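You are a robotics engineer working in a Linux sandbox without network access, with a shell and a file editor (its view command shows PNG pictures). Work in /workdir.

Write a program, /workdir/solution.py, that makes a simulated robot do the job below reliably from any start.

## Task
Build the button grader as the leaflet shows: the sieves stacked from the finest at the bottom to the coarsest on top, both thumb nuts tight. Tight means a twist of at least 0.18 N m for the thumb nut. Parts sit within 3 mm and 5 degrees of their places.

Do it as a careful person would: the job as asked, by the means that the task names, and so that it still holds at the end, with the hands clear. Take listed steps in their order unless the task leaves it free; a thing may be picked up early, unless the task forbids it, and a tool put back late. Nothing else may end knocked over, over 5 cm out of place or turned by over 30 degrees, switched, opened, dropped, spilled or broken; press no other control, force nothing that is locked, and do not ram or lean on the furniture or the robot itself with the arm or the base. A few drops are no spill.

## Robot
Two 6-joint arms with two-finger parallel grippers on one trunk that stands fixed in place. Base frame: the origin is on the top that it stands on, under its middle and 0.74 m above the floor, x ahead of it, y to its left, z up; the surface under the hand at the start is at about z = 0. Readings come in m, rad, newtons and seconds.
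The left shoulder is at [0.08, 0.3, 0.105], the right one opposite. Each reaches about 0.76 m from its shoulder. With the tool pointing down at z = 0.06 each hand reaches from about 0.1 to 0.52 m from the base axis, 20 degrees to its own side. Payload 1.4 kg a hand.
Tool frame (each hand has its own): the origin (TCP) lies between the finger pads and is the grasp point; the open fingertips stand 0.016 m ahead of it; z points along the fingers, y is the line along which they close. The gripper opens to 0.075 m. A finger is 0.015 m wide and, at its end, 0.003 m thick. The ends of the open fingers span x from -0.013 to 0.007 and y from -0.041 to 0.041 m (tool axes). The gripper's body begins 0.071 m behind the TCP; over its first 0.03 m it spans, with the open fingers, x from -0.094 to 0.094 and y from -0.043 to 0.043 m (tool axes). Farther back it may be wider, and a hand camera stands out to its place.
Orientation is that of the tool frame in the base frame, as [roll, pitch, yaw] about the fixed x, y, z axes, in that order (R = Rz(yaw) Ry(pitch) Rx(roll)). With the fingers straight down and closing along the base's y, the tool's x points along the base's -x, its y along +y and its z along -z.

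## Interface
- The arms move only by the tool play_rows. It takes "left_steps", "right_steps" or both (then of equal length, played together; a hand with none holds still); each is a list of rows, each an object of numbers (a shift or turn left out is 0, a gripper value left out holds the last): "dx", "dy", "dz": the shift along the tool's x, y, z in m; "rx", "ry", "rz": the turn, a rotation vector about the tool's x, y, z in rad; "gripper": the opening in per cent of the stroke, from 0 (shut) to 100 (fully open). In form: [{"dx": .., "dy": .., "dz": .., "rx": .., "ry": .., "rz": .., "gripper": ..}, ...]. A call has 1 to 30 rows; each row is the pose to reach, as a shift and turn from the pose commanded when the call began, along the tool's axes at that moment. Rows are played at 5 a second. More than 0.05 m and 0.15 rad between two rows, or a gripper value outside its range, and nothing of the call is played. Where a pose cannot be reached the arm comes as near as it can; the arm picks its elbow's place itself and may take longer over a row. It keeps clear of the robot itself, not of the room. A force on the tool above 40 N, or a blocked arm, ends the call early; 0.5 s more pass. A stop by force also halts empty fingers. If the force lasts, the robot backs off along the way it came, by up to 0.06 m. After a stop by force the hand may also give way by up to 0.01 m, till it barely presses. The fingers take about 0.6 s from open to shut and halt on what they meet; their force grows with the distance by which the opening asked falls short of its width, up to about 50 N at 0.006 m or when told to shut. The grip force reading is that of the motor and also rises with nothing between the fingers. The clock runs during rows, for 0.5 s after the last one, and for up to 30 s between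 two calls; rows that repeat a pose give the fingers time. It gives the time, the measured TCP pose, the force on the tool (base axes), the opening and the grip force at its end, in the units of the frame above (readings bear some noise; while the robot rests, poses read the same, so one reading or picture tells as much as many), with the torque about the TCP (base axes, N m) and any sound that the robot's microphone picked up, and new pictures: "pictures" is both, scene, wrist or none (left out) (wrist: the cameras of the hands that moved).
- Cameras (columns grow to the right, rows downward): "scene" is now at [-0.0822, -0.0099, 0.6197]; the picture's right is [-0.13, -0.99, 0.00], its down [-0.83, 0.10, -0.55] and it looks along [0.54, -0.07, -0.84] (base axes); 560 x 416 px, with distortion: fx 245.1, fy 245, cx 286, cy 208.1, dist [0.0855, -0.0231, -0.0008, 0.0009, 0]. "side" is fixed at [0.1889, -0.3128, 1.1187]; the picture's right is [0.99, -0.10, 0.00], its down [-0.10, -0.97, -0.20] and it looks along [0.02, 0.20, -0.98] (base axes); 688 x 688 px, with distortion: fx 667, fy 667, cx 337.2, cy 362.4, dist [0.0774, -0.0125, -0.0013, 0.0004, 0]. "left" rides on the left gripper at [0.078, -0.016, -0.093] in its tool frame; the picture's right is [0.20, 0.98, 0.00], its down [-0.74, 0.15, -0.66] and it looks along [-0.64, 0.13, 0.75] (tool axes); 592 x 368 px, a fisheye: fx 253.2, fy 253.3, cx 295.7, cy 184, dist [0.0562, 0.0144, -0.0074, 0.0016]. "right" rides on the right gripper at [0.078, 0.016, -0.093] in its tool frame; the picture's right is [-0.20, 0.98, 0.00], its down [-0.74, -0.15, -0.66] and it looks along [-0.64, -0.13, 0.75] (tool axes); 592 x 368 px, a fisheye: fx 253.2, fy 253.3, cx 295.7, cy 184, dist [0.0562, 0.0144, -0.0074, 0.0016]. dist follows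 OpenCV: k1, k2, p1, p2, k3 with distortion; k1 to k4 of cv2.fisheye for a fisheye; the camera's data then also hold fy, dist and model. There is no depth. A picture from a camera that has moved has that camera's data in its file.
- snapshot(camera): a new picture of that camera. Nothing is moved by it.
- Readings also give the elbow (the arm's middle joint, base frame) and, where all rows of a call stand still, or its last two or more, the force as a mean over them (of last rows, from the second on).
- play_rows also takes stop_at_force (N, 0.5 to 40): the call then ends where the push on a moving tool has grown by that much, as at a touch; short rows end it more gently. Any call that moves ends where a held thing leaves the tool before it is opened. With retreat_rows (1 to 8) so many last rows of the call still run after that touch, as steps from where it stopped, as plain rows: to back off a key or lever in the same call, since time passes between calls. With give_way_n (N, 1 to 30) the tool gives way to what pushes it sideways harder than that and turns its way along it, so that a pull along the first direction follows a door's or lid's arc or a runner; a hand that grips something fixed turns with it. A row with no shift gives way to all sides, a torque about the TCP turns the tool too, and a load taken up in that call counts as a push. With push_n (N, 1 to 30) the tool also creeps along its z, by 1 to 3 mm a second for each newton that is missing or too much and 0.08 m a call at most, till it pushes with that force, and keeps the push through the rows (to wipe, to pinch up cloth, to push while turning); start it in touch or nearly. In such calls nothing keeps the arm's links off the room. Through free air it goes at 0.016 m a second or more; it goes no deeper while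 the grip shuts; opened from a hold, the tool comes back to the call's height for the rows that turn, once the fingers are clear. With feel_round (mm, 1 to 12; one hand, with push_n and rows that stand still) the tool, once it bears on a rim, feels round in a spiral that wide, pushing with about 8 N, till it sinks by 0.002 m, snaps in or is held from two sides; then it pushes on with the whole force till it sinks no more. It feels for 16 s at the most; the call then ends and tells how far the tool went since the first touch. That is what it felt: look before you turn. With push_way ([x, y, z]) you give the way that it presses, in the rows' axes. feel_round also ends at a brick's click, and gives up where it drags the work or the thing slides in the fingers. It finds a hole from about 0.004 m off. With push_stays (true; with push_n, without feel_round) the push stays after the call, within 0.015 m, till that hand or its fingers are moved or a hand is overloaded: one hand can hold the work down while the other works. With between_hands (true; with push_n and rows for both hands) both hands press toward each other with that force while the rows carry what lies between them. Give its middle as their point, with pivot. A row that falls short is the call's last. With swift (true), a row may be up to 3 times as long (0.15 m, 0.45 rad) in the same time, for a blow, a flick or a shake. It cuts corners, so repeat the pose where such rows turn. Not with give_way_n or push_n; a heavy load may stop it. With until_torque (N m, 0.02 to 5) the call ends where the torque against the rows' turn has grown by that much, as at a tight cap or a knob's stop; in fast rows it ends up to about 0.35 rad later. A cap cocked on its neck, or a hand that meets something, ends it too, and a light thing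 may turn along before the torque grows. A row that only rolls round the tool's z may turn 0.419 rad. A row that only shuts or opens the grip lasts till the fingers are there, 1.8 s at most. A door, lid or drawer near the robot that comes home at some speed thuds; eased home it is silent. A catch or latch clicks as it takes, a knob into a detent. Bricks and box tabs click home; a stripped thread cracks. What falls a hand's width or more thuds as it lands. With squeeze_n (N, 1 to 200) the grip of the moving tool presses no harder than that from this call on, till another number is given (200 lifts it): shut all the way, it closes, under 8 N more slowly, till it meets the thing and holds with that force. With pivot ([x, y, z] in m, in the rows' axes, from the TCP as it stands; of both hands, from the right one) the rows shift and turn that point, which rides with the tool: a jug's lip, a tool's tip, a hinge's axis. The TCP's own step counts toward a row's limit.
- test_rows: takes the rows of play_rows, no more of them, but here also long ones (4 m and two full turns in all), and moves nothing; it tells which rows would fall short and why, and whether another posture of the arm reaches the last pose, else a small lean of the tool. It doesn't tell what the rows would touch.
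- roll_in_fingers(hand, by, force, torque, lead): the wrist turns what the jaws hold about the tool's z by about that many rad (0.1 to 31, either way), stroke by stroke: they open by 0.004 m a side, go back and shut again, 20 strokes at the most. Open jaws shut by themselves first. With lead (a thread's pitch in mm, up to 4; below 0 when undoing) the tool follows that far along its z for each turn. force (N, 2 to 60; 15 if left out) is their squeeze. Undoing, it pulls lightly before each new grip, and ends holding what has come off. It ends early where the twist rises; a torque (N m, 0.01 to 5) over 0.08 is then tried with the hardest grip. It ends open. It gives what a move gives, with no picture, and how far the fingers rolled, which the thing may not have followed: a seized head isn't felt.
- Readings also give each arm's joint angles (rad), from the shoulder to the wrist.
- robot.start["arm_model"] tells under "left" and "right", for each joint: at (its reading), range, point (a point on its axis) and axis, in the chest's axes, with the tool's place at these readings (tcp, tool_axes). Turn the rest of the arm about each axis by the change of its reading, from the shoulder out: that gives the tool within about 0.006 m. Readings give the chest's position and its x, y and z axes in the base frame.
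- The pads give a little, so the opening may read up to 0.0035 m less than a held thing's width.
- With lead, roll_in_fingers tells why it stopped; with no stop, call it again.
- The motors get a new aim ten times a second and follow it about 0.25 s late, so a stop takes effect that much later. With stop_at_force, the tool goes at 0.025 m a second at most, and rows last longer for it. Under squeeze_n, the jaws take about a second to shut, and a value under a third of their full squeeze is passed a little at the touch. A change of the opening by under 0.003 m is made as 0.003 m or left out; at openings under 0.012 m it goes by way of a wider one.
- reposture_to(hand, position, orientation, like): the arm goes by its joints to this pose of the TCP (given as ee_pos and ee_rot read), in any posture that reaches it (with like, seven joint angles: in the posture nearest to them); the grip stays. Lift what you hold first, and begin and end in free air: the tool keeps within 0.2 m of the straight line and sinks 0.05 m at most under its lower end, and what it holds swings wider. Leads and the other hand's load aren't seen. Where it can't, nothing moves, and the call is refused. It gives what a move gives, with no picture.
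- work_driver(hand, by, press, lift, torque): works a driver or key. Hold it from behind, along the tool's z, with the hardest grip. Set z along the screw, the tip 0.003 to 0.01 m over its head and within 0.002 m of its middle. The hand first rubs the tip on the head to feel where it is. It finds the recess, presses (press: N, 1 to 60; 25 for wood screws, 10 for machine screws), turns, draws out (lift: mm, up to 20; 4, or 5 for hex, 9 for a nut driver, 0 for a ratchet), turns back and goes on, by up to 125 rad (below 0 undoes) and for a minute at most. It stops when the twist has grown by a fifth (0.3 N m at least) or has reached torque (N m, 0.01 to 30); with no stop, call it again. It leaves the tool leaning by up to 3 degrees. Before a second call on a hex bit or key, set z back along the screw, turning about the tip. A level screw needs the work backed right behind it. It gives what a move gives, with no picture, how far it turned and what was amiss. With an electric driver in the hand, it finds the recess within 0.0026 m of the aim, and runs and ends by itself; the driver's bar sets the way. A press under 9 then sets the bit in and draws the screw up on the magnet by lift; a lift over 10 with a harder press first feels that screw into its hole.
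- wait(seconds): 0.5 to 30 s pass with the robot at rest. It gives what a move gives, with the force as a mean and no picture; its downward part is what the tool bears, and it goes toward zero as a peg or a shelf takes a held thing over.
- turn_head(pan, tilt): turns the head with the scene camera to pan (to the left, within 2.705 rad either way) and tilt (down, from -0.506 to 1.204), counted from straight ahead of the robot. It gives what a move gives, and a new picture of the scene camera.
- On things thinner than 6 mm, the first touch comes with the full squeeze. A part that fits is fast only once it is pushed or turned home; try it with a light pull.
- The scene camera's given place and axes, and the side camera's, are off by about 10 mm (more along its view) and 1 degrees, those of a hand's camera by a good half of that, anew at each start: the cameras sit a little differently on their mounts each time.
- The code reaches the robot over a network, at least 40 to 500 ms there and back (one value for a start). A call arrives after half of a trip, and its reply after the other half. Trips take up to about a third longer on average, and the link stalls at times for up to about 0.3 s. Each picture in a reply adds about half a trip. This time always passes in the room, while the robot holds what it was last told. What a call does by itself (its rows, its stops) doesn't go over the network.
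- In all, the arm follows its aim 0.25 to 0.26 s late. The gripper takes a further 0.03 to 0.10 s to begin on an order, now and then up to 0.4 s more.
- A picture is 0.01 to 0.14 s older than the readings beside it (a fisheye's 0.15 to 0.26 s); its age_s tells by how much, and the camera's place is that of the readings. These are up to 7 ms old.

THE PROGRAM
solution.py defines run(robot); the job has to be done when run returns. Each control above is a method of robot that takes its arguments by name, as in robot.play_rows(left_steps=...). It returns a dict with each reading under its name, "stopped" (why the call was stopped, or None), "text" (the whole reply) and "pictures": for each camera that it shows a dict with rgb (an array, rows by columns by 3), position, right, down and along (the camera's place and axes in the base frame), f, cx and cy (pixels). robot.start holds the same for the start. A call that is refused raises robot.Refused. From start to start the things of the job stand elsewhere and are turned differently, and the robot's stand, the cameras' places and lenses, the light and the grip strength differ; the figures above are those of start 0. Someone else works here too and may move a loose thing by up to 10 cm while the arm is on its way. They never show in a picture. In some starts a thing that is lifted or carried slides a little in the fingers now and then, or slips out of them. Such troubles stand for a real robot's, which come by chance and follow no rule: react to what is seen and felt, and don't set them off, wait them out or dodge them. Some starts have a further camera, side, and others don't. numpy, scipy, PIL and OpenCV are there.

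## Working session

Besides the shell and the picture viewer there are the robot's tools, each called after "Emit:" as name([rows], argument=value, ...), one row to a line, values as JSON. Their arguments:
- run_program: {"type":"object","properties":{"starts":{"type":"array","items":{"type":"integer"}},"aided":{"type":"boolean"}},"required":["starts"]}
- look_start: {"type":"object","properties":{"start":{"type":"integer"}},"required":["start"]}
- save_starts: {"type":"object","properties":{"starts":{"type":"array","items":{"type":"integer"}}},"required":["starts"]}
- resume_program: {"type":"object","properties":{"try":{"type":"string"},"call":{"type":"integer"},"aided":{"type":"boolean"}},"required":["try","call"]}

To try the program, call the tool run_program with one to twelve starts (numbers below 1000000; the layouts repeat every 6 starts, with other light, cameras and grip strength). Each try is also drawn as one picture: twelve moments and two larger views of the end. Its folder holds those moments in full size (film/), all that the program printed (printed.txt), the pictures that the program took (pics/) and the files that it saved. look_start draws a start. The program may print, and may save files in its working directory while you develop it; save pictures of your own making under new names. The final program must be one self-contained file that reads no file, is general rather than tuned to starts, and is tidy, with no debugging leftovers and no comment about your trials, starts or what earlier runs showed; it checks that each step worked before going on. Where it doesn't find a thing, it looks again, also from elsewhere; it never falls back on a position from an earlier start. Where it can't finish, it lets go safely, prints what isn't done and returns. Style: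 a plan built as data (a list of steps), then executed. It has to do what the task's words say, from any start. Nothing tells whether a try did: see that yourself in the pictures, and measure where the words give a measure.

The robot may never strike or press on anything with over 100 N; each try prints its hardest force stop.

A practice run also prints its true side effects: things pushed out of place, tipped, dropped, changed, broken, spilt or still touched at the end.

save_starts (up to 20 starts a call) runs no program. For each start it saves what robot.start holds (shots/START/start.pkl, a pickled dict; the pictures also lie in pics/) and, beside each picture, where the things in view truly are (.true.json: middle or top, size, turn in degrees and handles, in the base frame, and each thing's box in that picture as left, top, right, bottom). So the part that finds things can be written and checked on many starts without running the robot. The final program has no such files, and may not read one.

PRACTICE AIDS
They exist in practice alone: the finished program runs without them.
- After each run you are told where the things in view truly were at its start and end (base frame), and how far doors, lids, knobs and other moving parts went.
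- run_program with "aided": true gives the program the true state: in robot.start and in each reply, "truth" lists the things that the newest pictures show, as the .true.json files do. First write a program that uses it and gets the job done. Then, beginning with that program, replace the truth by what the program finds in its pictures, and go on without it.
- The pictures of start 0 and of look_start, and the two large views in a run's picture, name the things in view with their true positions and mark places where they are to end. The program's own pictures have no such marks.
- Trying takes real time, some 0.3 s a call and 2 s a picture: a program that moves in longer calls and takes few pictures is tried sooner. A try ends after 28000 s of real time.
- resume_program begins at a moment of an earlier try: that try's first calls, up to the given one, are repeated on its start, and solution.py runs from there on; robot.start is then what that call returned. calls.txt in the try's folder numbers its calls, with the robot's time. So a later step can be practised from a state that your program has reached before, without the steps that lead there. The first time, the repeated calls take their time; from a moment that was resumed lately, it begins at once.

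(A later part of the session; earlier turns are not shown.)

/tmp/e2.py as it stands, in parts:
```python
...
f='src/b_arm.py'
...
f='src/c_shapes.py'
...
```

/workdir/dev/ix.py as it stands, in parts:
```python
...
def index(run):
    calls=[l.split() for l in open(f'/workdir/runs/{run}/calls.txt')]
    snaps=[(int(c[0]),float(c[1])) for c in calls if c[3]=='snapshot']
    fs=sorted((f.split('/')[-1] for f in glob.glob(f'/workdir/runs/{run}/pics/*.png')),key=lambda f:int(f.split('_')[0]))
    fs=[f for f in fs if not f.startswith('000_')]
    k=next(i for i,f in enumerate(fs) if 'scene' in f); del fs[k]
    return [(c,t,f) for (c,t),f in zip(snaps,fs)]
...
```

Emit:
run_program(starts=[76,77,78,79,80,81,120000,230005,340004,450003,560002,670001], aided=false)

```text
start 76: the program ran to its end; ended at 1801 s after 938 calls; force stops 0; side effects: none; picture: runs/039_start76/film.png
truly, at the start (base frame, m): grader base middle [0.327, 0.084, 0.118], turned -82.0 degrees; catch pan middle [0.145, 0.019, 0.013], turned -97.0 degrees; sieve middle [0.418, 0.41, 0.015], turned -117.0 degrees; sieve middle [0.171, -0.245, 0.015], turned -90.0 degrees; sieve middle [0.281, 0.279, 0.015], turned -88.0 degrees; sieve middle [0.49, -0.094, 0.015], turned -74.0 degrees; sieve middle [0.199, 0.406, 0.015], turned -82.0 degrees; sieve middle [0.418, 0.28, 0.015], turned -72.0 degrees; grader lid middle [0.427, -0.231, 0.014], turned -98.0 degrees; clamp bar middle [0.453, 0.088, 0.007], turned -92.0 degrees; rubber washer middle [0.361, 0.558, 0.005], turned -116.0 degrees; rubber washer middle [0.325, -0.284, 0.005], turned -111.0 degrees; thumb nut middle [0.263, 0.511, 0.009], turned -121.0 degrees; thumb nut middle [0.245, -0.355, 0.009], turned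 -121.0 degrees; leaflet middle [0.615, 0.366, 0.133], turned -94.0 degrees
truly, at the end (base frame, m): grader base middle [0.328, 0.084, 0.118], turned -82.0 degrees; catch pan middle [0.327, 0.085, 0.022], turned -71.0 degrees; sieve middle [0.327, 0.085, 0.044], turned 151.0 degrees; sieve middle [0.327, 0.085, 0.068], turned -21.0 degrees; sieve middle [0.327, 0.085, 0.092], turned -92.0 degrees; sieve middle [0.327, 0.085, 0.116], turned -38.0 degrees; sieve middle [0.327, 0.085, 0.14], turned 168.0 degrees; sieve middle [0.328, 0.085, 0.164], turned -107.0 degrees; grader lid middle [0.328, 0.085, 0.187], turned -76.0 degrees; clamp bar middle [0.328, 0.084, 0.209], turned -83.0 degrees; rubber washer middle [0.317, 0.169, 0.221], turned 122.0 degrees; rubber washer middle [0.339, -0.001, 0.221], turned -30.0 degrees; thumb nut middle [0.316, 0.17, 0.235], turned -175.0 degrees; thumb nut middle [0.339, -0.001, 0.235], turned 19.0 degrees; leaflet middle [0.615, 0.366, 0.133], turned -94.0 degrees
truly, parts that move: light switch rocker turns from -7 (shut) to 7 (open) degrees: 7 at the start, 7 to 7 on the way, 7 at the end
Trying to stack the white sieve: the white sieve does not sit right.
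Trying to start the left nut: the left nut is no longer seen in the fingers.
Trying to start the right nut: the right nut is no longer where it was.
The grader is built.

start 77: the program ran to its end; ended at 2149 s after 1028 calls; force stops 0; side effects: none; picture: runs/039_start77/film.png
truly, at the start (base frame, m): grader base middle [0.282, -0.072, 0.118], turned -91.0 degrees; catch pan middle [0.248, -0.253, 0.013], turned -96.0 degrees; sieve middle [0.368, 0.26, 0.015], turned -117.0 degrees; sieve middle [0.212, -0.4, 0.015], turned -100.0 degrees; sieve middle [0.228, 0.121, 0.015], turned -87.0 degrees; sieve middle [0.426, -0.24, 0.015], turned -75.0 degrees; sieve middle [0.224, 0.295, 0.015], turned -91.0 degrees; sieve middle [0.368, 0.13, 0.015], turned -72.0 degrees; grader lid middle [0.398, -0.384, 0.014], turned -72.0 degrees; clamp bar middle [0.398, -0.06, 0.007], turned -90.0 degrees; rubber washer middle [0.345, 0.406, 0.005], turned -60.0 degrees; rubber washer middle [0.394, -0.494, 0.005], turned -129.0 degrees; thumb nut middle [0.28, 0.383, 0.009], turned -71.0 degrees; thumb nut middle [0.315, -0.502, 0.009], turned -75.0 degrees; leaflet middle [0.548, 0.197, 0.133], turned -90.0 degrees
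truly, at the end (base frame, m): grader base middle [0.282, -0.072, 0.118], turned -91.0 degrees; catch pan middle [0.281, -0.072, 0.022], turned -115.0 degrees; sieve middle [0.28, -0.072, 0.044], turned 173.0 degrees; sieve middle [0.28, -0.072, 0.068], turned 2.0 degrees; sieve middle [0.28, -0.073, 0.092], turned -87.0 degrees; sieve middle [0.281, -0.073, 0.116], turned -49.0 degrees; sieve middle [0.28, -0.073, 0.14], turned -169.0 degrees; sieve middle [0.281, -0.073, 0.164], turned -104.0 degrees; grader lid middle [0.281, -0.072, 0.187], turned -15.0 degrees; clamp bar middle [0.281, -0.072, 0.209], turned -91.0 degrees; rubber washer middle [0.284, 0.013, 0.221], turned -151.0 degrees; rubber washer middle [0.28, -0.158, 0.221], turned -28.0 degrees; thumb nut middle [0.284, 0.014, 0.235], turned -135.0 degrees; thumb nut middle [0.28, -0.158, 0.235], turned 11.0 degrees; leaflet middle [0.548, 0.197, 0.133], turned -90.0 degrees
truly, parts that move: light switch rocker turns from -7 (shut) to 7 (open) degrees: 7 at the start, 7 to 7 on the way, 7 at the end
Trying to stack the yellow sieve: the yellow sieve is no longer where it was.
The grader is built.

start 78: the program ran to its end; ended at 1843 s after 899 calls; force stops 0; side effects: none; picture: runs/039_start78/film.png
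truly, at the start (base frame, m): grader base middle [0.27, -0.057, 0.118], turned -90.0 degrees; catch pan middle [0.182, -0.241, 0.013], turned -84.0 degrees; sieve middle [0.368, 0.26, 0.015], turned -117.0 degrees; sieve middle [0.212, -0.414, 0.015], turned -89.0 degrees; sieve middle [0.233, 0.13, 0.015], turned -99.0 degrees; sieve middle [0.381, -0.248, 0.015], turned -93.0 degrees; sieve middle [0.214, 0.289, 0.015], turned -74.0 degrees; sieve middle [0.368, 0.13, 0.015], turned -72.0 degrees; grader lid middle [0.383, -0.391, 0.014], turned -82.0 degrees; clamp bar middle [0.41, -0.058, 0.007], turned -95.0 degrees; rubber washer middle [0.391, 0.391, 0.005], turned -82.0 degrees; rubber washer middle [0.48, -0.417, 0.005], turned -75.0 degrees; thumb nut middle [0.273, 0.393, 0.009], turned -114.0 degrees; thumb nut middle [0.231, -0.505, 0.009], turned -110.0 degrees; leaflet middle [0.569, 0.242, 0.133], turned -88.0 degrees
truly, at the end (base frame, m): grader base middle [0.269, -0.057, 0.118], turned -89.0 degrees; catch pan middle [0.269, -0.057, 0.022], turned -27.0 degrees; sieve middle [0.268, -0.057, 0.044], turned -158.0 degrees; sieve middle [0.268, -0.057, 0.068], turned 15.0 degrees; sieve middle [0.268, -0.056, 0.092], turned -112.0 degrees; sieve middle [0.268, -0.056, 0.116], turned -48.0 degrees; sieve middle [0.268, -0.057, 0.14], turned -148.0 degrees; sieve middle [0.268, -0.056, 0.164], turned -96.0 degrees; grader lid middle [0.268, -0.056, 0.187], turned -23.0 degrees; clamp bar middle [0.269, -0.056, 0.21], turned -90.0 degrees; rubber washer middle [0.268, 0.029, 0.221], turned -177.0 degrees; rubber washer middle [0.27, -0.142, 0.221], turned 16.0 degrees; thumb nut middle [0.269, 0.029, 0.235], turned 160.0 degrees; thumb nut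 middle [0.27, -0.143, 0.235], turned -18.0 degrees; leaflet middle [0.569, 0.242, 0.133], turned -88.0 degrees
truly, parts that move: light switch rocker turns from -7 (shut) to 7 (open) degrees: 7 at the start, 7 to 7 on the way, 7 at the end
The grader is built.

start 79: the program ran to its end; ended at 1764 s after 931 calls; force stops 0; side effects: none; picture: runs/039_start79/film.png
truly, at the start (base frame, m): grader base middle [0.246, -0.065, 0.118], turned -96.0 degrees; catch pan middle [0.212, -0.249, 0.013], turned -85.0 degrees; sieve middle [0.369, 0.258, 0.015], turned -111.0 degrees; sieve middle [0.223, -0.397, 0.015], turned -115.0 degrees; sieve middle [0.206, 0.129, 0.015], turned -90.0 degrees; sieve middle [0.407, -0.262, 0.015], turned -88.0 degrees; sieve middle [0.216, 0.269, 0.015], turned -89.0 degrees; sieve middle [0.368, 0.13, 0.015], turned -72.0 degrees; grader lid middle [0.366, -0.397, 0.014], turned -89.0 degrees; clamp bar middle [0.409, -0.083, 0.007], turned -96.0 degrees; rubber washer middle [0.369, 0.392, 0.005], turned -63.0 degrees; rubber washer middle [0.317, -0.476, 0.005], turned -95.0 degrees; thumb nut middle [0.28, 0.367, 0.009], turned -84.0 degrees; thumb nut middle [0.195, -0.517, 0.009], turned -121.0 degrees; leaflet middle [0.554, 0.213, 0.133], turned -90.0 degrees
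truly, at the end (base frame, m): grader base middle [0.246, -0.065, 0.118], turned -96.0 degrees; catch pan middle [0.246, -0.065, 0.022], turned -45.0 degrees; sieve middle [0.246, -0.066, 0.044], turned -146.0 degrees; sieve middle [0.245, -0.065, 0.068], turned -4.0 degrees; sieve middle [0.245, -0.065, 0.092], turned -111.0 degrees; sieve middle [0.245, -0.065, 0.116], turned -54.0 degrees; sieve middle [0.245, -0.065, 0.14], turned -156.0 degrees; sieve middle [0.245, -0.065, 0.164], turned -95.0 degrees; grader lid middle [0.246, -0.064, 0.187], turned -22.0 degrees; clamp bar middle [0.246, -0.065, 0.21], turned -96.0 degrees; rubber washer middle [0.257, 0.02, 0.221], turned -156.0 degrees; rubber washer middle [0.238, -0.151, 0.221], turned -2.0 degrees; thumb nut middle [0.256, 0.021, 0.235], turned -149.0 degrees; thumb nut middle [0.237, -0.15, 0.235], turned -6.0 degrees; leaflet middle [0.554, 0.213, 0.133], turned -90.0 degrees
truly, parts that move: light switch rocker turns from -7 (shut) to 7 (open) degrees: 7 at the start, 7 to 7 on the way, 7 at the end
The grader is built.

start 80: the program ran to its end; ended at 2244 s after 1002 calls; force stops 0; side effects: none; picture: runs/039_start80/film.png
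truly, at the start (base frame, m): grader base middle [0.281, -0.058, 0.118], turned -89.0 degrees; catch pan middle [0.191, -0.259, 0.013], turned -67.0 degrees; sieve middle [0.368, 0.26, 0.015], turned -117.0 degrees; sieve middle [0.21, -0.407, 0.015], turned -95.0 degrees; sieve middle [0.217, 0.121, 0.015], turned -95.0 degrees; sieve middle [0.413, -0.253, 0.015], turned -77.0 degrees; sieve middle [0.18, 0.249, 0.015], turned -80.0 degrees; sieve middle [0.368, 0.13, 0.015], turned -72.0 degrees; grader lid middle [0.394, -0.392, 0.014], turned -94.0 degrees; clamp bar middle [0.446, -0.055, 0.007], turned -77.0 degrees; rubber washer middle [0.346, 0.388, 0.005], turned -84.0 degrees; rubber washer middle [0.492, -0.457, 0.005], turned -102.0 degrees; thumb nut middle [0.248, 0.367, 0.009], turned -75.0 degrees; thumb nut middle [0.304, -0.5, 0.009], turned -120.0 degrees; leaflet middle [0.576, 0.311, 0.133], turned -90.0 degrees
truly, at the end (base frame, m): grader base middle [0.281, -0.057, 0.118], turned -89.0 degrees; catch pan middle [0.281, -0.057, 0.022], turned -9.0 degrees; sieve middle [0.28, -0.057, 0.044], turned -160.0 degrees; sieve middle [0.28, -0.057, 0.068], turned 24.0 degrees; sieve middle [0.28, -0.058, 0.092], turned -92.0 degrees; sieve middle [0.28, -0.057, 0.116], turned -33.0 degrees; sieve middle [0.28, -0.057, 0.14], turned -140.0 degrees; sieve middle [0.28, -0.057, 0.164], turned -117.0 degrees; grader lid middle [0.28, -0.057, 0.187], turned -34.0 degrees; clamp bar middle [0.28, -0.058, 0.209], turned -89.0 degrees; rubber washer middle [0.279, 0.029, 0.221], turned 178.0 degrees; rubber washer middle [0.282, -0.143, 0.221], turned 2.0 degrees; thumb nut middle [0.279, 0.029, 0.235], turned -148.0 degrees; thumb nut middle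 [0.283, -0.143, 0.235], turned -34.0 degrees; leaflet middle [0.576, 0.311, 0.133], turned -90.0 degrees
truly, parts that move: light switch rocker turns from -7 (shut) to 7 (open) degrees: 7 at the start, 7 to 7 on the way, 7 at the end
The grader is built.

start 81: the program ran to its end; ended at 1915 s after 914 calls; force stops 0; side effects: none; picture: runs/039_start81/film.png
truly, at the start (base frame, m): grader base middle [0.235, -0.069, 0.118], turned -93.0 degrees; catch pan middle [0.207, -0.255, 0.013], turned -96.0 degrees; sieve middle [0.368, 0.26, 0.015], turned -117.0 degrees; sieve middle [0.21, -0.388, 0.015], turned -101.0 degrees; sieve middle [0.233, 0.13, 0.015], turned -99.0 degrees; sieve middle [0.505, -0.119, 0.015], turned -107.0 degrees; sieve middle [0.219, 0.296, 0.015], turned -76.0 degrees; sieve middle [0.373, 0.131, 0.015], turned -76.0 degrees; grader lid middle [0.37, -0.364, 0.014], turned -63.0 degrees; clamp bar middle [0.383, -0.15, 0.007], turned -91.0 degrees; rubber washer middle [0.383, 0.36, 0.005], turned -91.0 degrees; rubber washer middle [0.523, -0.388, 0.005], turned -124.0 degrees; thumb nut middle [0.326, 0.399, 0.009], turned -83.0 degrees; thumb nut middle [0.2, -0.483, 0.009], turned -76.0 degrees; leaflet middle [0.556, 0.263, 0.133], turned -90.0 degrees
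truly, at the end (base frame, m): grader base middle [0.235, -0.069, 0.118], turned -93.0 degrees; catch pan middle [0.235, -0.069, 0.022], turned -55.0 degrees; sieve middle [0.235, -0.069, 0.044], turned -165.0 degrees; sieve middle [0.236, -0.068, 0.068], turned 13.0 degrees; sieve middle [0.235, -0.068, 0.092], turned -100.0 degrees; sieve middle [0.235, -0.068, 0.116], turned -85.0 degrees; sieve middle [0.235, -0.068, 0.14], turned -154.0 degrees; sieve middle [0.235, -0.068, 0.164], turned -127.0 degrees; grader lid middle [0.236, -0.068, 0.187], turned 6.0 degrees; clamp bar middle [0.236, -0.069, 0.209], turned -93.0 degrees; rubber washer middle [0.24, 0.016, 0.221], turned 167.0 degrees; rubber washer middle [0.231, -0.155, 0.221], turned -40.0 degrees; thumb nut middle [0.24, 0.017, 0.235], turned -149.0 degrees; thumb nut middle [0.23, -0.155, 0.235], turned 52.0 degrees; leaflet middle [0.556, 0.263, 0.133], turned -90.0 degrees
truly, parts that move: light switch rocker turns from -7 (shut) to 7 (open) degrees: 7 at the start, 7 to 7 on the way, 7 at the end
The grader is built.

start 120000: the program ran to its end; ended at 1783 s after 957 calls; force stops 0; side effects: none; picture: runs/039_start120000/film.png
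truly, at the start (base frame, m): grader base middle [0.27, -0.057, 0.118], turned -90.0 degrees; catch pan middle [0.182, -0.241, 0.013], turned -84.0 degrees; sieve middle [0.368, 0.26, 0.015], turned -117.0 degrees; sieve middle [0.212, -0.414, 0.015], turned -89.0 degrees; sieve middle [0.233, 0.13, 0.015], turned -99.0 degrees; sieve middle [0.381, -0.248, 0.015], turned -93.0 degrees; sieve middle [0.214, 0.289, 0.015], turned -74.0 degrees; sieve middle [0.368, 0.13, 0.015], turned -72.0 degrees; grader lid middle [0.383, -0.391, 0.014], turned -82.0 degrees; clamp bar middle [0.41, -0.058, 0.007], turned -95.0 degrees; rubber washer middle [0.391, 0.391, 0.005], turned -82.0 degrees; rubber washer middle [0.48, -0.417, 0.005], turned -75.0 degrees; thumb nut middle [0.273, 0.393, 0.009], turned -114.0 degrees; thumb nut middle [0.231, -0.505, 0.009], turned -110.0 degrees; leaflet middle [0.569, 0.242, 0.133], turned -88.0 degrees
truly, at the end (base frame, m): grader base middle [0.269, -0.057, 0.118], turned -89.0 degrees; catch pan middle [0.268, -0.057, 0.022], turned -26.0 degrees; sieve middle [0.268, -0.057, 0.044], turned -158.0 degrees; sieve middle [0.268, -0.057, 0.068], turned 16.0 degrees; sieve middle [0.267, -0.057, 0.092], turned -112.0 degrees; sieve middle [0.268, -0.057, 0.116], turned -49.0 degrees; sieve middle [0.268, -0.056, 0.14], turned -146.0 degrees; sieve middle [0.268, -0.056, 0.164], turned -97.0 degrees; grader lid middle [0.269, -0.056, 0.187], turned -22.0 degrees; clamp bar middle [0.268, -0.057, 0.21], turned -89.0 degrees; rubber washer middle [0.267, 0.029, 0.221], turned -178.0 degrees; rubber washer middle [0.27, -0.143, 0.221], turned 14.0 degrees; thumb nut middle [0.268, 0.029, 0.235], turned 158.0 degrees; thumb nut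 middle [0.27, -0.143, 0.235], turned -20.0 degrees; leaflet middle [0.569, 0.242, 0.133], turned -88.0 degrees
truly, parts that move: light switch rocker turns from -7 (shut) to 7 (open) degrees: 7 at the start, 7 to 7 on the way, 7 at the end
The grader is built.

start 230005: the program ran to its end; ended at 1905 s after 966 calls; force stops 0; side effects: none; picture: runs/039_start230005/film.png
truly, at the start (base frame, m): grader base middle [0.246, -0.065, 0.118], turned -96.0 degrees; catch pan middle [0.212, -0.249, 0.013], turned -85.0 degrees; sieve middle [0.369, 0.258, 0.015], turned -111.0 degrees; sieve middle [0.223, -0.397, 0.015], turned -115.0 degrees; sieve middle [0.206, 0.129, 0.015], turned -90.0 degrees; sieve middle [0.407, -0.262, 0.015], turned -88.0 degrees; sieve middle [0.216, 0.269, 0.015], turned -89.0 degrees; sieve middle [0.368, 0.13, 0.015], turned -72.0 degrees; grader lid middle [0.366, -0.397, 0.014], turned -89.0 degrees; clamp bar middle [0.409, -0.083, 0.007], turned -96.0 degrees; rubber washer middle [0.369, 0.392, 0.005], turned -63.0 degrees; rubber washer middle [0.317, -0.476, 0.005], turned -95.0 degrees; thumb nut middle [0.28, 0.367, 0.009], turned -84.0 degrees; thumb nut middle [0.195, -0.517, 0.009], turned -121.0 degrees; leaflet middle [0.554, 0.213, 0.133], turned -90.0 degrees
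truly, at the end (base frame, m): grader base middle [0.247, -0.065, 0.118], turned -96.0 degrees; catch pan middle [0.246, -0.065, 0.022], turned -48.0 degrees; sieve middle [0.246, -0.066, 0.044], turned -163.0 degrees; sieve middle [0.245, -0.066, 0.068], turned -6.0 degrees; sieve middle [0.246, -0.066, 0.092], turned -111.0 degrees; sieve middle [0.246, -0.066, 0.116], turned -57.0 degrees; sieve middle [0.246, -0.065, 0.14], turned -157.0 degrees; sieve middle [0.246, -0.065, 0.164], turned -93.0 degrees; grader lid middle [0.246, -0.065, 0.187], turned -23.0 degrees; clamp bar middle [0.246, -0.065, 0.209], turned -96.0 degrees; rubber washer middle [0.256, 0.02, 0.221], turned -160.0 degrees; rubber washer middle [0.237, -0.151, 0.221], turned -3.0 degrees; thumb nut middle [0.256, 0.02, 0.235], turned -149.0 degrees; thumb nut middle [0.237, -0.15, 0.235], turned -9.0 degrees; leaflet middle [0.554, 0.213, 0.133], turned -90.0 degrees
truly, parts that move: light switch rocker turns from -7 (shut) to 7 (open) degrees: 7 at the start, 7 to 7 on the way, 7 at the end
Trying to stack the orange sieve: the orange sieve does not sit right.
The grader is built.

start 340004: the program ran to its end; ended at 1801 s after 941 calls; force stops 0; side effects: none; picture: runs/039_start340004/film.png
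truly, at the start (base frame, m): grader base middle [0.281, -0.058, 0.118], turned -89.0 degrees; catch pan middle [0.191, -0.259, 0.013], turned -67.0 degrees; sieve middle [0.368, 0.26, 0.015], turned -117.0 degrees; sieve middle [0.21, -0.407, 0.015], turned -95.0 degrees; sieve middle [0.217, 0.121, 0.015], turned -95.0 degrees; sieve middle [0.413, -0.253, 0.015], turned -77.0 degrees; sieve middle [0.18, 0.249, 0.015], turned -80.0 degrees; sieve middle [0.368, 0.13, 0.015], turned -72.0 degrees; grader lid middle [0.394, -0.392, 0.014], turned -94.0 degrees; clamp bar middle [0.446, -0.055, 0.007], turned -77.0 degrees; rubber washer middle [0.346, 0.388, 0.005], turned -84.0 degrees; rubber washer middle [0.492, -0.457, 0.005], turned -102.0 degrees; thumb nut middle [0.248, 0.367, 0.009], turned -75.0 degrees; thumb nut middle [0.304, -0.5, 0.009], turned -120.0 degrees; leaflet middle [0.576, 0.311, 0.133], turned -90.0 degrees
truly, at the end (base frame, m): grader base middle [0.28, -0.058, 0.118], turned -88.0 degrees; catch pan middle [0.279, -0.057, 0.022], turned -10.0 degrees; sieve middle [0.279, -0.057, 0.044], turned -161.0 degrees; sieve middle [0.278, -0.057, 0.068], turned 23.0 degrees; sieve middle [0.278, -0.057, 0.092], turned -110.0 degrees; sieve middle [0.279, -0.057, 0.116], turned -18.0 degrees; sieve middle [0.279, -0.057, 0.14], turned -141.0 degrees; sieve middle [0.279, -0.057, 0.164], turned -85.0 degrees; grader lid middle [0.28, -0.057, 0.187], turned -33.0 degrees; clamp bar middle [0.279, -0.057, 0.209], turned -89.0 degrees; rubber washer middle [0.276, 0.029, 0.221], turned -178.0 degrees; rubber washer middle [0.283, -0.144, 0.221], turned -11.0 degrees; thumb nut middle [0.277, 0.028, 0.235], turned -166.0 degrees; thumb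 nut middle [0.282, -0.144, 0.235], turned -33.0 degrees; leaflet middle [0.576, 0.311, 0.133], turned -90.0 degrees
truly, parts that move: light switch rocker turns from -7 (shut) to 7 (open) degrees: 7 at the start, 7 to 7 on the way, 7 at the end
Trying to stack the blue sieve: the blue sieve is no longer where it was.
The grader is built.

start 450003: the program ran to its end; ended at 1828 s after 1010 calls; force stops 0; side effects: none; picture: runs/039_start450003/film.png
truly, at the start (base frame, m): grader base middle [0.235, -0.069, 0.118], turned -93.0 degrees; catch pan middle [0.207, -0.255, 0.013], turned -96.0 degrees; sieve middle [0.368, 0.26, 0.015], turned -117.0 degrees; sieve middle [0.21, -0.388, 0.015], turned -101.0 degrees; sieve middle [0.233, 0.13, 0.015], turned -99.0 degrees; sieve middle [0.505, -0.119, 0.015], turned -107.0 degrees; sieve middle [0.219, 0.296, 0.015], turned -76.0 degrees; sieve middle [0.373, 0.131, 0.015], turned -76.0 degrees; grader lid middle [0.37, -0.364, 0.014], turned -63.0 degrees; clamp bar middle [0.383, -0.15, 0.007], turned -91.0 degrees; rubber washer middle [0.383, 0.36, 0.005], turned -91.0 degrees; rubber washer middle [0.523, -0.388, 0.005], turned -124.0 degrees; thumb nut middle [0.326, 0.399, 0.009], turned -83.0 degrees; thumb nut middle [0.2, -0.483, 0.009], turned -76.0 degrees; leaflet middle [0.556, 0.263, 0.133], turned -90.0 degrees
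truly, at the end (base frame, m): grader base middle [0.234, -0.07, 0.118], turned -93.0 degrees; catch pan middle [0.233, -0.069, 0.022], turned -58.0 degrees; sieve middle [0.232, -0.07, 0.044], turned -149.0 degrees; sieve middle [0.232, -0.069, 0.068], turned 13.0 degrees; sieve middle [0.232, -0.068, 0.092], turned -103.0 degrees; sieve middle [0.233, -0.068, 0.116], turned -85.0 degrees; sieve middle [0.233, -0.068, 0.14], turned -164.0 degrees; sieve middle [0.233, -0.069, 0.164], turned -128.0 degrees; grader lid middle [0.233, -0.069, 0.187], turned -11.0 degrees; clamp bar middle [0.233, -0.07, 0.209], turned -92.0 degrees; rubber washer middle [0.237, 0.017, 0.221], turned 178.0 degrees; rubber washer middle [0.231, -0.156, 0.221], turned -30.0 degrees; thumb nut middle [0.237, 0.016, 0.235], turned -148.0 degrees; thumb nut middle [0.23, -0.155, 0.235], turned 54.0 degrees; leaflet middle [0.556, 0.263, 0.133], turned -90.0 degrees
truly, parts that move: light switch rocker turns from -7 (shut) to 7 (open) degrees: 7 at the start, 7 to 7 on the way, 7 at the end
Trying to stack the yellow sieve: the yellow sieve does not sit right.
Trying to stack the orange sieve: the orange sieve is no longer where it was.
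Trying to put the lid on: the lid is no longer seen in the fingers.
The grader is built.

start 560002: the program ran to its end; ended at 1845 s after 952 calls; force stops 0; side effects: none; picture: runs/039_start560002/film.png
truly, at the start (base frame, m): grader base middle [0.327, 0.084, 0.118], turned -82.0 degrees; catch pan middle [0.145, 0.019, 0.013], turned -97.0 degrees; sieve middle [0.418, 0.41, 0.015], turned -117.0 degrees; sieve middle [0.171, -0.245, 0.015], turned -90.0 degrees; sieve middle [0.281, 0.279, 0.015], turned -88.0 degrees; sieve middle [0.49, -0.094, 0.015], turned -74.0 degrees; sieve middle [0.199, 0.406, 0.015], turned -82.0 degrees; sieve middle [0.418, 0.28, 0.015], turned -72.0 degrees; grader lid middle [0.427, -0.231, 0.014], turned -98.0 degrees; clamp bar middle [0.453, 0.088, 0.007], turned -92.0 degrees; rubber washer middle [0.361, 0.558, 0.005], turned -116.0 degrees; rubber washer middle [0.325, -0.284, 0.005], turned -111.0 degrees; thumb nut middle [0.263, 0.511, 0.009], turned -121.0 degrees; thumb nut middle [0.245, -0.355, 0.009], turned -121.0 degrees; leaflet middle [0.615, 0.366, 0.133], turned -94.0 degrees
truly, at the end (base frame, m): grader base middle [0.328, 0.084, 0.118], turned -82.0 degrees; catch pan middle [0.328, 0.084, 0.022], turned -70.0 degrees; sieve middle [0.327, 0.084, 0.044], turned 151.0 degrees; sieve middle [0.327, 0.084, 0.068], turned -24.0 degrees; sieve middle [0.328, 0.084, 0.092], turned -77.0 degrees; sieve middle [0.328, 0.084, 0.116], turned -37.0 degrees; sieve middle [0.328, 0.084, 0.14], turned 168.0 degrees; sieve middle [0.328, 0.085, 0.164], turned -106.0 degrees; grader lid middle [0.328, 0.085, 0.187], turned -44.0 degrees; clamp bar middle [0.327, 0.084,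 0.21], turned -82.0 degrees; rubber washer middle [0.316, 0.169, 0.221], turned 127.0 degrees; rubber washer middle [0.339, -0.001, 0.221], turned -24.0 degrees; thumb nut middle [0.317, 0.169, 0.235], turned -168.0 degrees; thumb nut middle [0.339, -0.001, 0.235], turned -19.0 degrees; leaflet middle [0.615, 0.366, 0.133], turned -94.0 degrees
truly, parts that move: light switch rocker turns from -7 (shut) to 7 (open) degrees: 7 at the start, 7 to 7 on the way, 7 at the end
The grader is built.

start 670001: the program ran to its end; ended at 2067 s after 904 calls; force stops 0; side effects: none; picture: runs/039_start670001/film.png
truly, at the start (base frame, m): grader base middle [0.282, -0.072, 0.118], turned -91.0 degrees; catch pan middle [0.248, -0.253, 0.013], turned -96.0 degrees; sieve middle [0.368, 0.26, 0.015], turned -117.0 degrees; sieve middle [0.212, -0.4, 0.015], turned -100.0 degrees; sieve middle [0.228, 0.121, 0.015], turned -87.0 degrees; sieve middle [0.426, -0.24, 0.015], turned -75.0 degrees; sieve middle [0.224, 0.295, 0.015], turned -91.0 degrees; sieve middle [0.368, 0.13, 0.015], turned -72.0 degrees; grader lid middle [0.398, -0.384, 0.014], turned -72.0 degrees; clamp bar middle [0.398, -0.06, 0.007], turned -90.0 degrees; rubber washer middle [0.345, 0.406, 0.005], turned -60.0 degrees; rubber washer middle [0.394, -0.494, 0.005], turned -129.0 degrees; thumb nut middle [0.28, 0.383, 0.009], turned -71.0 degrees; thumb nut middle [0.315, -0.502, 0.009], turned -75.0 degrees; leaflet middle [0.548, 0.197, 0.133], turned -90.0 degrees
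truly, at the end (base frame, m): grader base middle [0.282, -0.072, 0.118], turned -91.0 degrees; catch pan middle [0.281, -0.072, 0.022], turned -112.0 degrees; sieve middle [0.281, -0.072, 0.044], turned -145.0 degrees; sieve middle [0.28, -0.072, 0.068], turned 3.0 degrees; sieve middle [0.28, -0.072, 0.092], turned -85.0 degrees; sieve middle [0.281, -0.073, 0.116], turned -50.0 degrees; sieve middle [0.281, -0.073, 0.14], turned -165.0 degrees; sieve middle [0.281, -0.072, 0.164], turned -101.0 degrees; grader lid middle [0.281, -0.072, 0.187], turned -15.0 degrees; clamp bar middle [0.281, -0.072, 0.209], turned -91.0 degrees; rubber washer middle [0.282, 0.013, 0.221], turned -152.0 degrees; rubber washer middle [0.281, -0.158, 0.221], turned -27.0 degrees; thumb nut middle [0.282, 0.014, 0.235], turned -146.0 degrees; thumb nut middle [0.281, -0.158, 0.235], turned 9.0 degrees; leaflet middle [0.548, 0.197, 0.133], turned -90.0 degrees
truly, parts that move: light switch rocker turns from -7 (shut) to 7 (open) degrees: 7 at the start, 7 to 7 on the way, 7 at the end
The grader is built.
```

```bash
cd /workdir; for s in 76 450003 230005; do echo == $s; ls runs/039_start$s; cat runs/039_start$s/printed.txt | tail -8; ls runs/039_start$s/pics | wc -l; done; cat dev/ix.py; head -5 runs/039_start76/calls.txt
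```

```text
== 76
calls.txt
film
film.png
pics
printed.txt
solution.py
Trying to stack the white sieve: the white sieve does not sit right.
Trying to start the left nut: the left nut is no longer seen in the fingers.
Trying to start the right nut: the right nut is no longer where it was.
The grader is built.
442
== 450003
calls.txt
film
film.png
pics
printed.txt
solution.py
Trying to stack the yellow sieve: the yellow sieve does not sit right.
Trying to stack the orange sieve: the orange sieve is no longer where it was.
Trying to put the lid on: the lid is no longer seen in the fingers.
The grader is built.
476
== 230005
calls.txt
film
film.png
pics
printed.txt
solution.py
Trying to stack the orange sieve: the orange sieve does not sit right.
The grader is built.
466
import sys,glob
def index(run):
    calls=[l.split() for l in open(f'/workdir/runs/{run}/calls.txt')]
    snaps=[(int(c[0]),float(c[1])) for c in calls if c[3]=='snapshot']
    fs=sorted((f.split('/')[-1] for f in glob.glob(f'/workdir/runs/{run}/pics/*.png')),key=lambda f:int(f.split('_')[0]))
    fs=[f for f in fs if not f.startswith('000_')]
    k=next(i for i,f in enumerate(fs) if 'scene' in f); del fs[k]
    return [(c,t,f) for (c,t),f in zip(snaps,fs)]
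if __name__=='__main__':
    import cv2,numpy as np
    run,a,b=sys.argv[1],float(sys.argv[2]),float(sys.argv[3]); step=int(sys.argv[4]) if len(sys.argv)>4 else 1
    ims=[]
    for c,t,f in [x for x in index(run) if a<=x[1]<=b][::step][:30]:
        im=cv2.resize(cv2.imread(f'/workdir/runs/{run}/pics/{f}'),(592,368))[0:330,110:480]; im=cv2.resize(im,None,fx=.72,fy=.72,interpolation=cv2.INTER_AREA)
        im=(255*(im/255.)**0.75).astype(np.uint8); cv2.putText(im,f'{t:.0f}s {f[:-4]}',(3,14),0,0.45,(0,255,255),1); ims.append(im)
    while len(ims)%6: ims.append(0*ims[0])
    cv2.imwrite('/workdir/view/'+(sys.argv[5] if len(sys.argv)>5 else 'm')+'.png',np.vstack([np.hstack(ims[i:i+6]) for i in range(0,len(ims),6)]))
1 2.9 s play_rows
2 5.5 s play_rows
3 7.3 s play_rows
4 8.4 s wait
5 8.7 s snapshot
```

View /workdir/runs/039_start76/film.png

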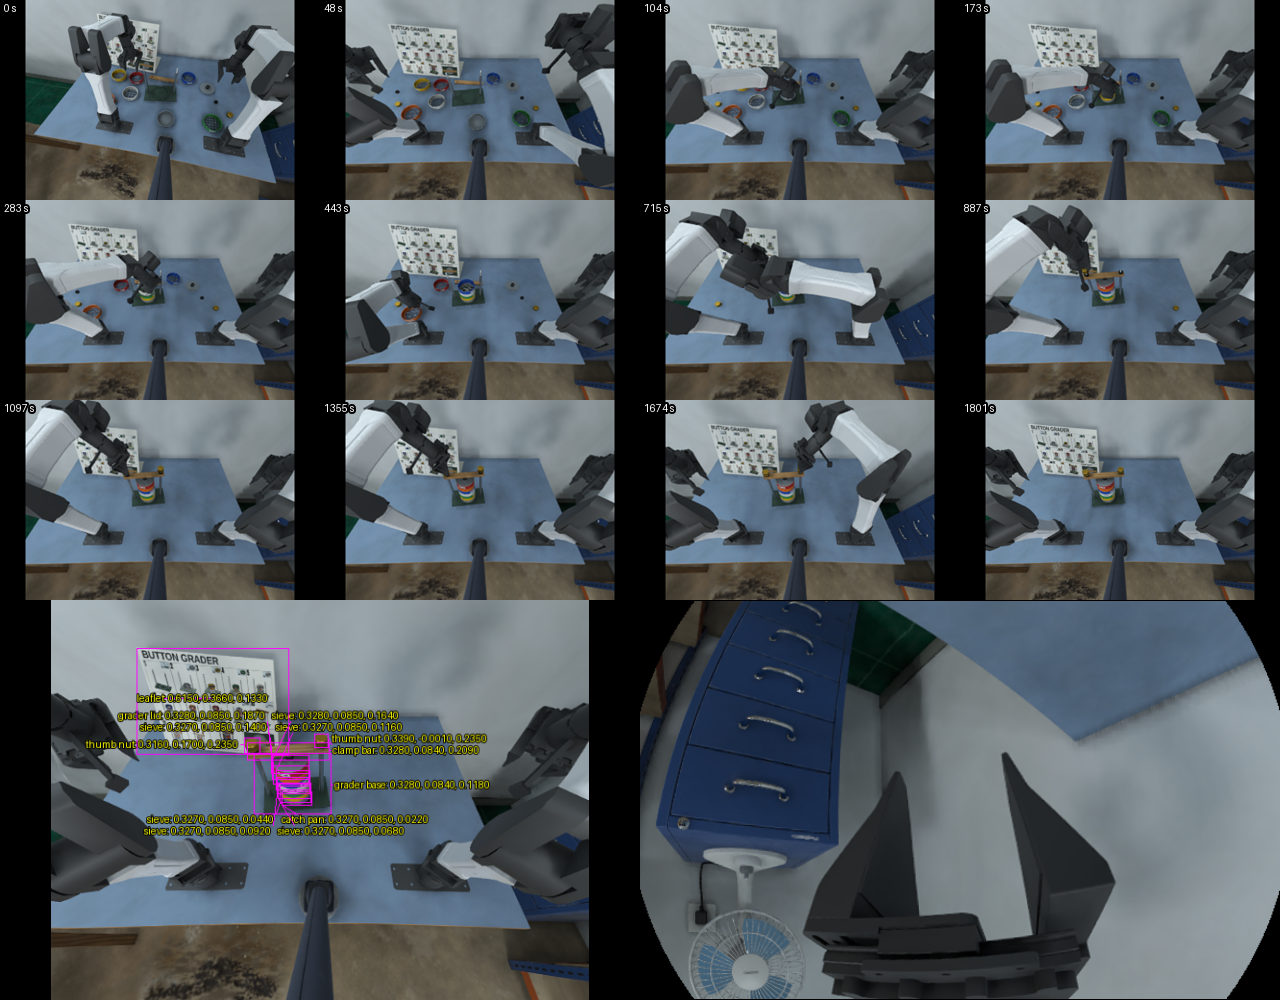

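```bash
cd /workdir; python3 - <<'E'
import sys
sys.path.insert(0,'dev')
from ix import index
for r,a,b in (('039_start76',880,1130),('039_start450003',560,900)):
    print(r,[(int(t),f[:-4]) for c,t,f in index(r) if a<=t<=b])
E
grep -n "roll_in" runs/039_start76/calls.txt | head -30
```

```text
039_start76 [(880, '578_right'), (895, '585_left'), (899, '588_left'), (911, '593_right'), (916, '596_right'), (919, '599_right'), (922, '602_right'), (930, '608_right'), (942, '613_right'), (950, '616_left'), (953, '619_right'), (955, '620_left'), (959, '624_right'), (960, '625_left'), (974, '631_right'), (978, '634_right'), (990, '640_left'), (997, '644_left'), (1010, '650_left'), (1026, '657_left'), (1042, '665_left'), (1059, '672_left'), (1074, '678_left'), (1089, '684_left'), (1104, '691_left'), (1119, '697_left')]
039_start450003 [(570, '408_right'), (575, '411_right'), (578, '415_right'), (581, '418_right'), (587, '423_right'), (594, '426_right'), (598, '429_right'), (602, '433_right'), (607, '437_right'), (612, '442_right'), (615, '445_right'), (621, '450_right'), (624, '453_right'), (635, '458_right'), (639, '461_right'), (643, '465_right'), (652, '471_right'), (659, '474_right'), (666, '477_left'), (669, '480_right'), (670, '481_left'), (673, '484_right'), (674, '485_left'), (679, '491_right'), (680, '492_left'), (687, '496_right'), (687, '497_left'), (704, '503_left'), (707, '506_left'), (710, '509_left'), (724, '519_left'), (731, '522_left'), (738, '525_right'), (741, '528_left'), (742, '529_right'), (747, '533_left'), (748, '534_right'), (754, '540_left'), (756, '541_right'), (763, '545_left'), (764, '546_right'), (782, '552_right'), (785, '555_right'), (788, '558_right'), (794, '563_right'), (801, '566_right'), (809, '569_left'), (813, '572_right'), (814, '573_left'),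 (818, '577_right'), (819, '578_left'), (825, '583_right'), (826, '584_left'), (832, '588_right'), (833, '589_left'), (851, '596_left'), (854, '599_left'), (857, '602_left'), (866, '609_left'), (874, '612_left'), (881, '616_right'), (884, '619_left'), (885, '620_right'), (889, '624_left'), (890, '625_right'), (894, '629_left'), (895, '630_right')]
```

```bash
cd /workdir; python3 dev/ix.py 039_start76 690 880 1 n76; python3 dev/ix.py 039_start450003 565 690 1 l45
```

```text
(no output)
```

View /workdir/view/n76.png

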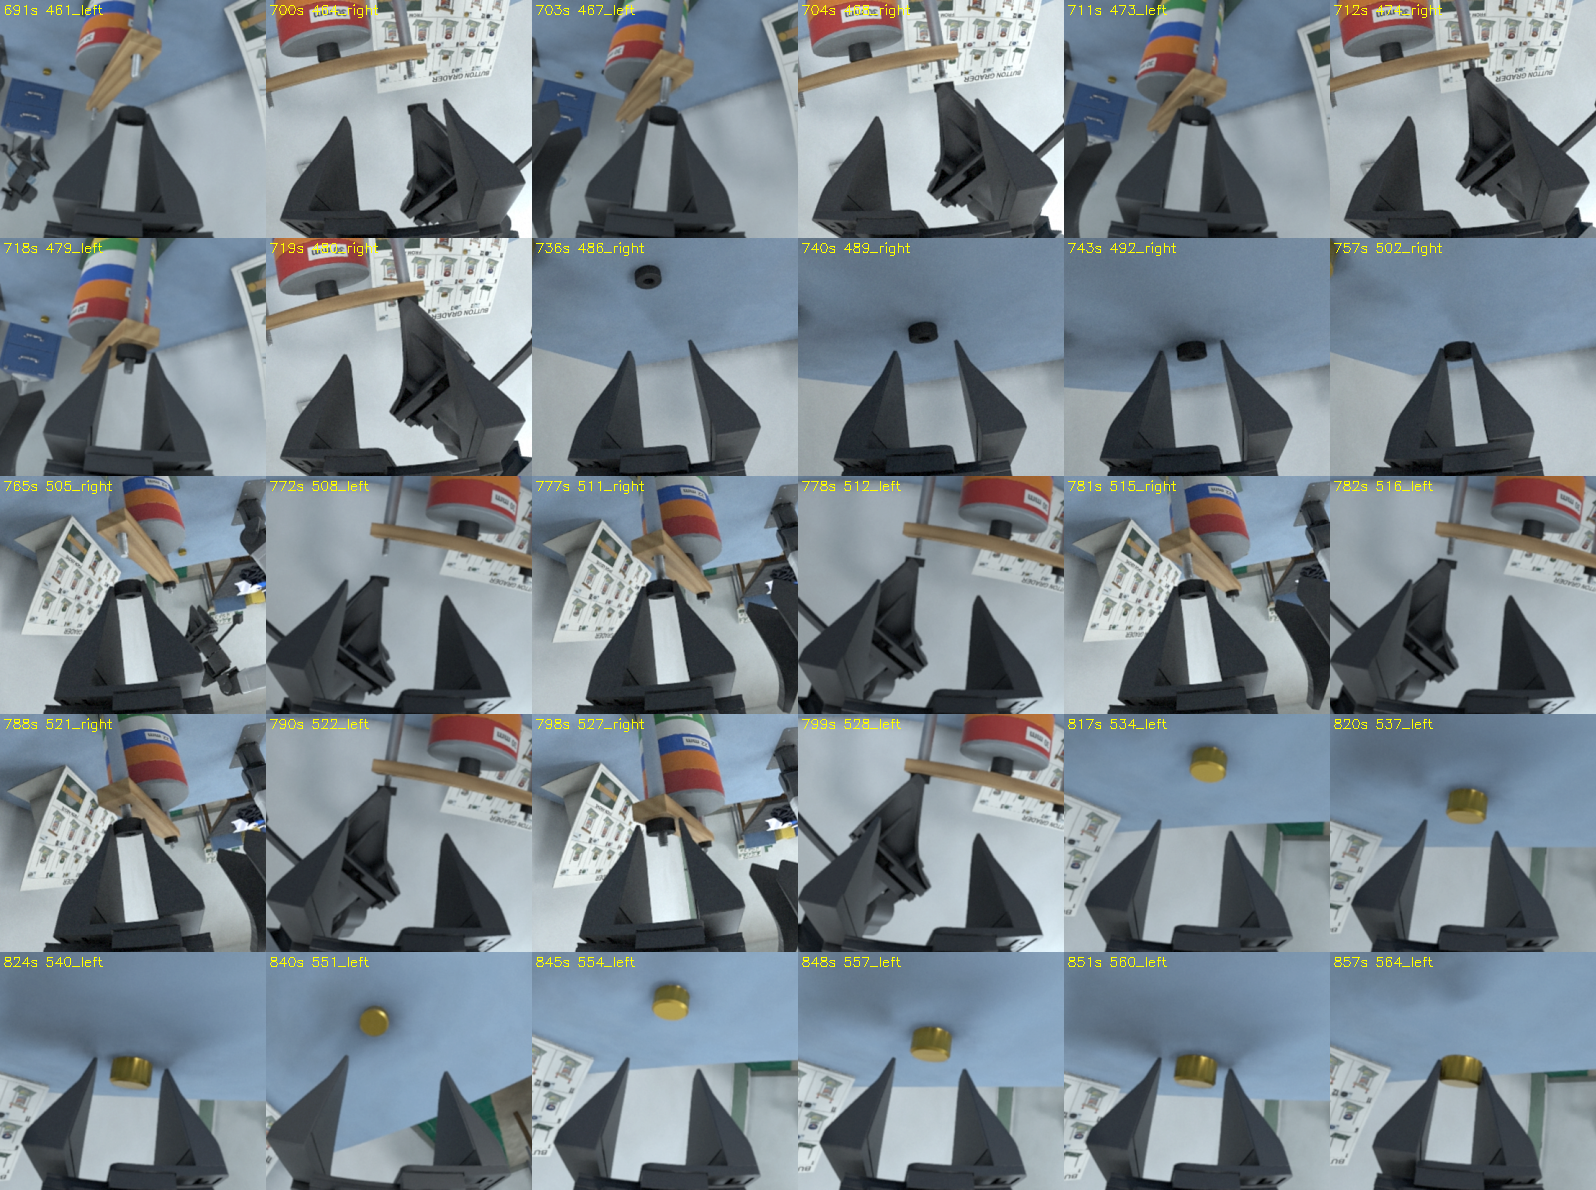

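View /workdir/view/l45.png

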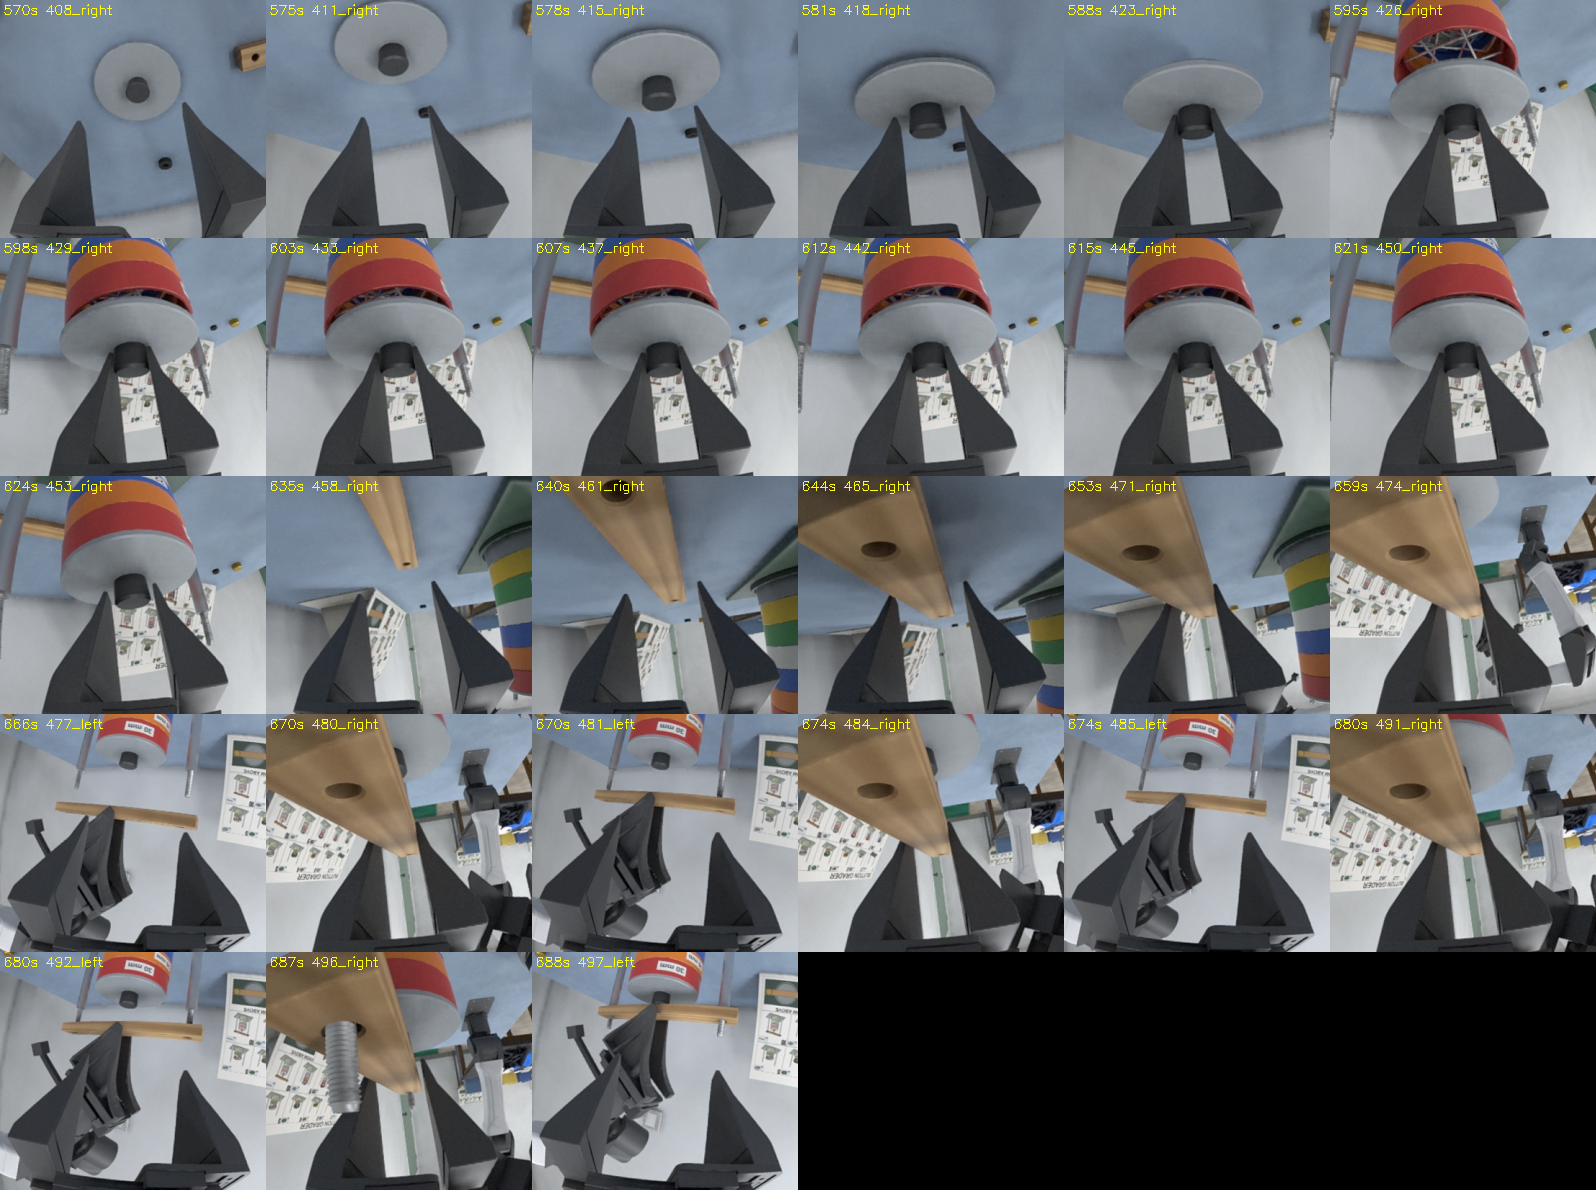

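```bash
cd /workdir; python3 dev/ix.py 039_start450003 535 578 1 l45b; sed -n 538,553p runs/039_start76/calls.txt; python3 - <<'E'
import cv2,numpy as np,glob
ims=[]
for s in [76,77,78,79,80,81,120000,230005,340004,450003,560002,670001]:
    fs=sorted(glob.glob(f'/workdir/runs/039_start{s}/pics/*scene.png'),key=lambda f:int(f.split('/')[-1].split('_')[0]))
    im=cv2.imread(fs[-1]); h,w=im.shape[:2]
    im=cv2.resize(im[int(h*.15):int(h*.7),int(w*.28):int(w*.72)],(400,372),interpolation=cv2.INTER_CUBIC)
    cv2.putText(im,str(s),(4,18),0,.6,(0,255,255),2); ims.append(im)
cv2.imwrite('/workdir/view/ends.png',np.vstack([np.hstack(ims[i:i+4]) for i in range(0,12,4)]))
E
```

```text
538 902.0 s play_rows
539 907.7 s play_rows
540 910.4 s play_rows
541 911.5 s wait
542 911.6 s snapshot
543 915.5 s play_rows
544 916.6 s wait
545 916.7 s snapshot
546 918.6 s play_rows
547 919.7 s wait
548 919.8 s snapshot
549 921.6 s play_rows
550 922.7 s wait
551 922.8 s snapshot
552 924.4 s play_rows
553 925.8 s play_rows
```

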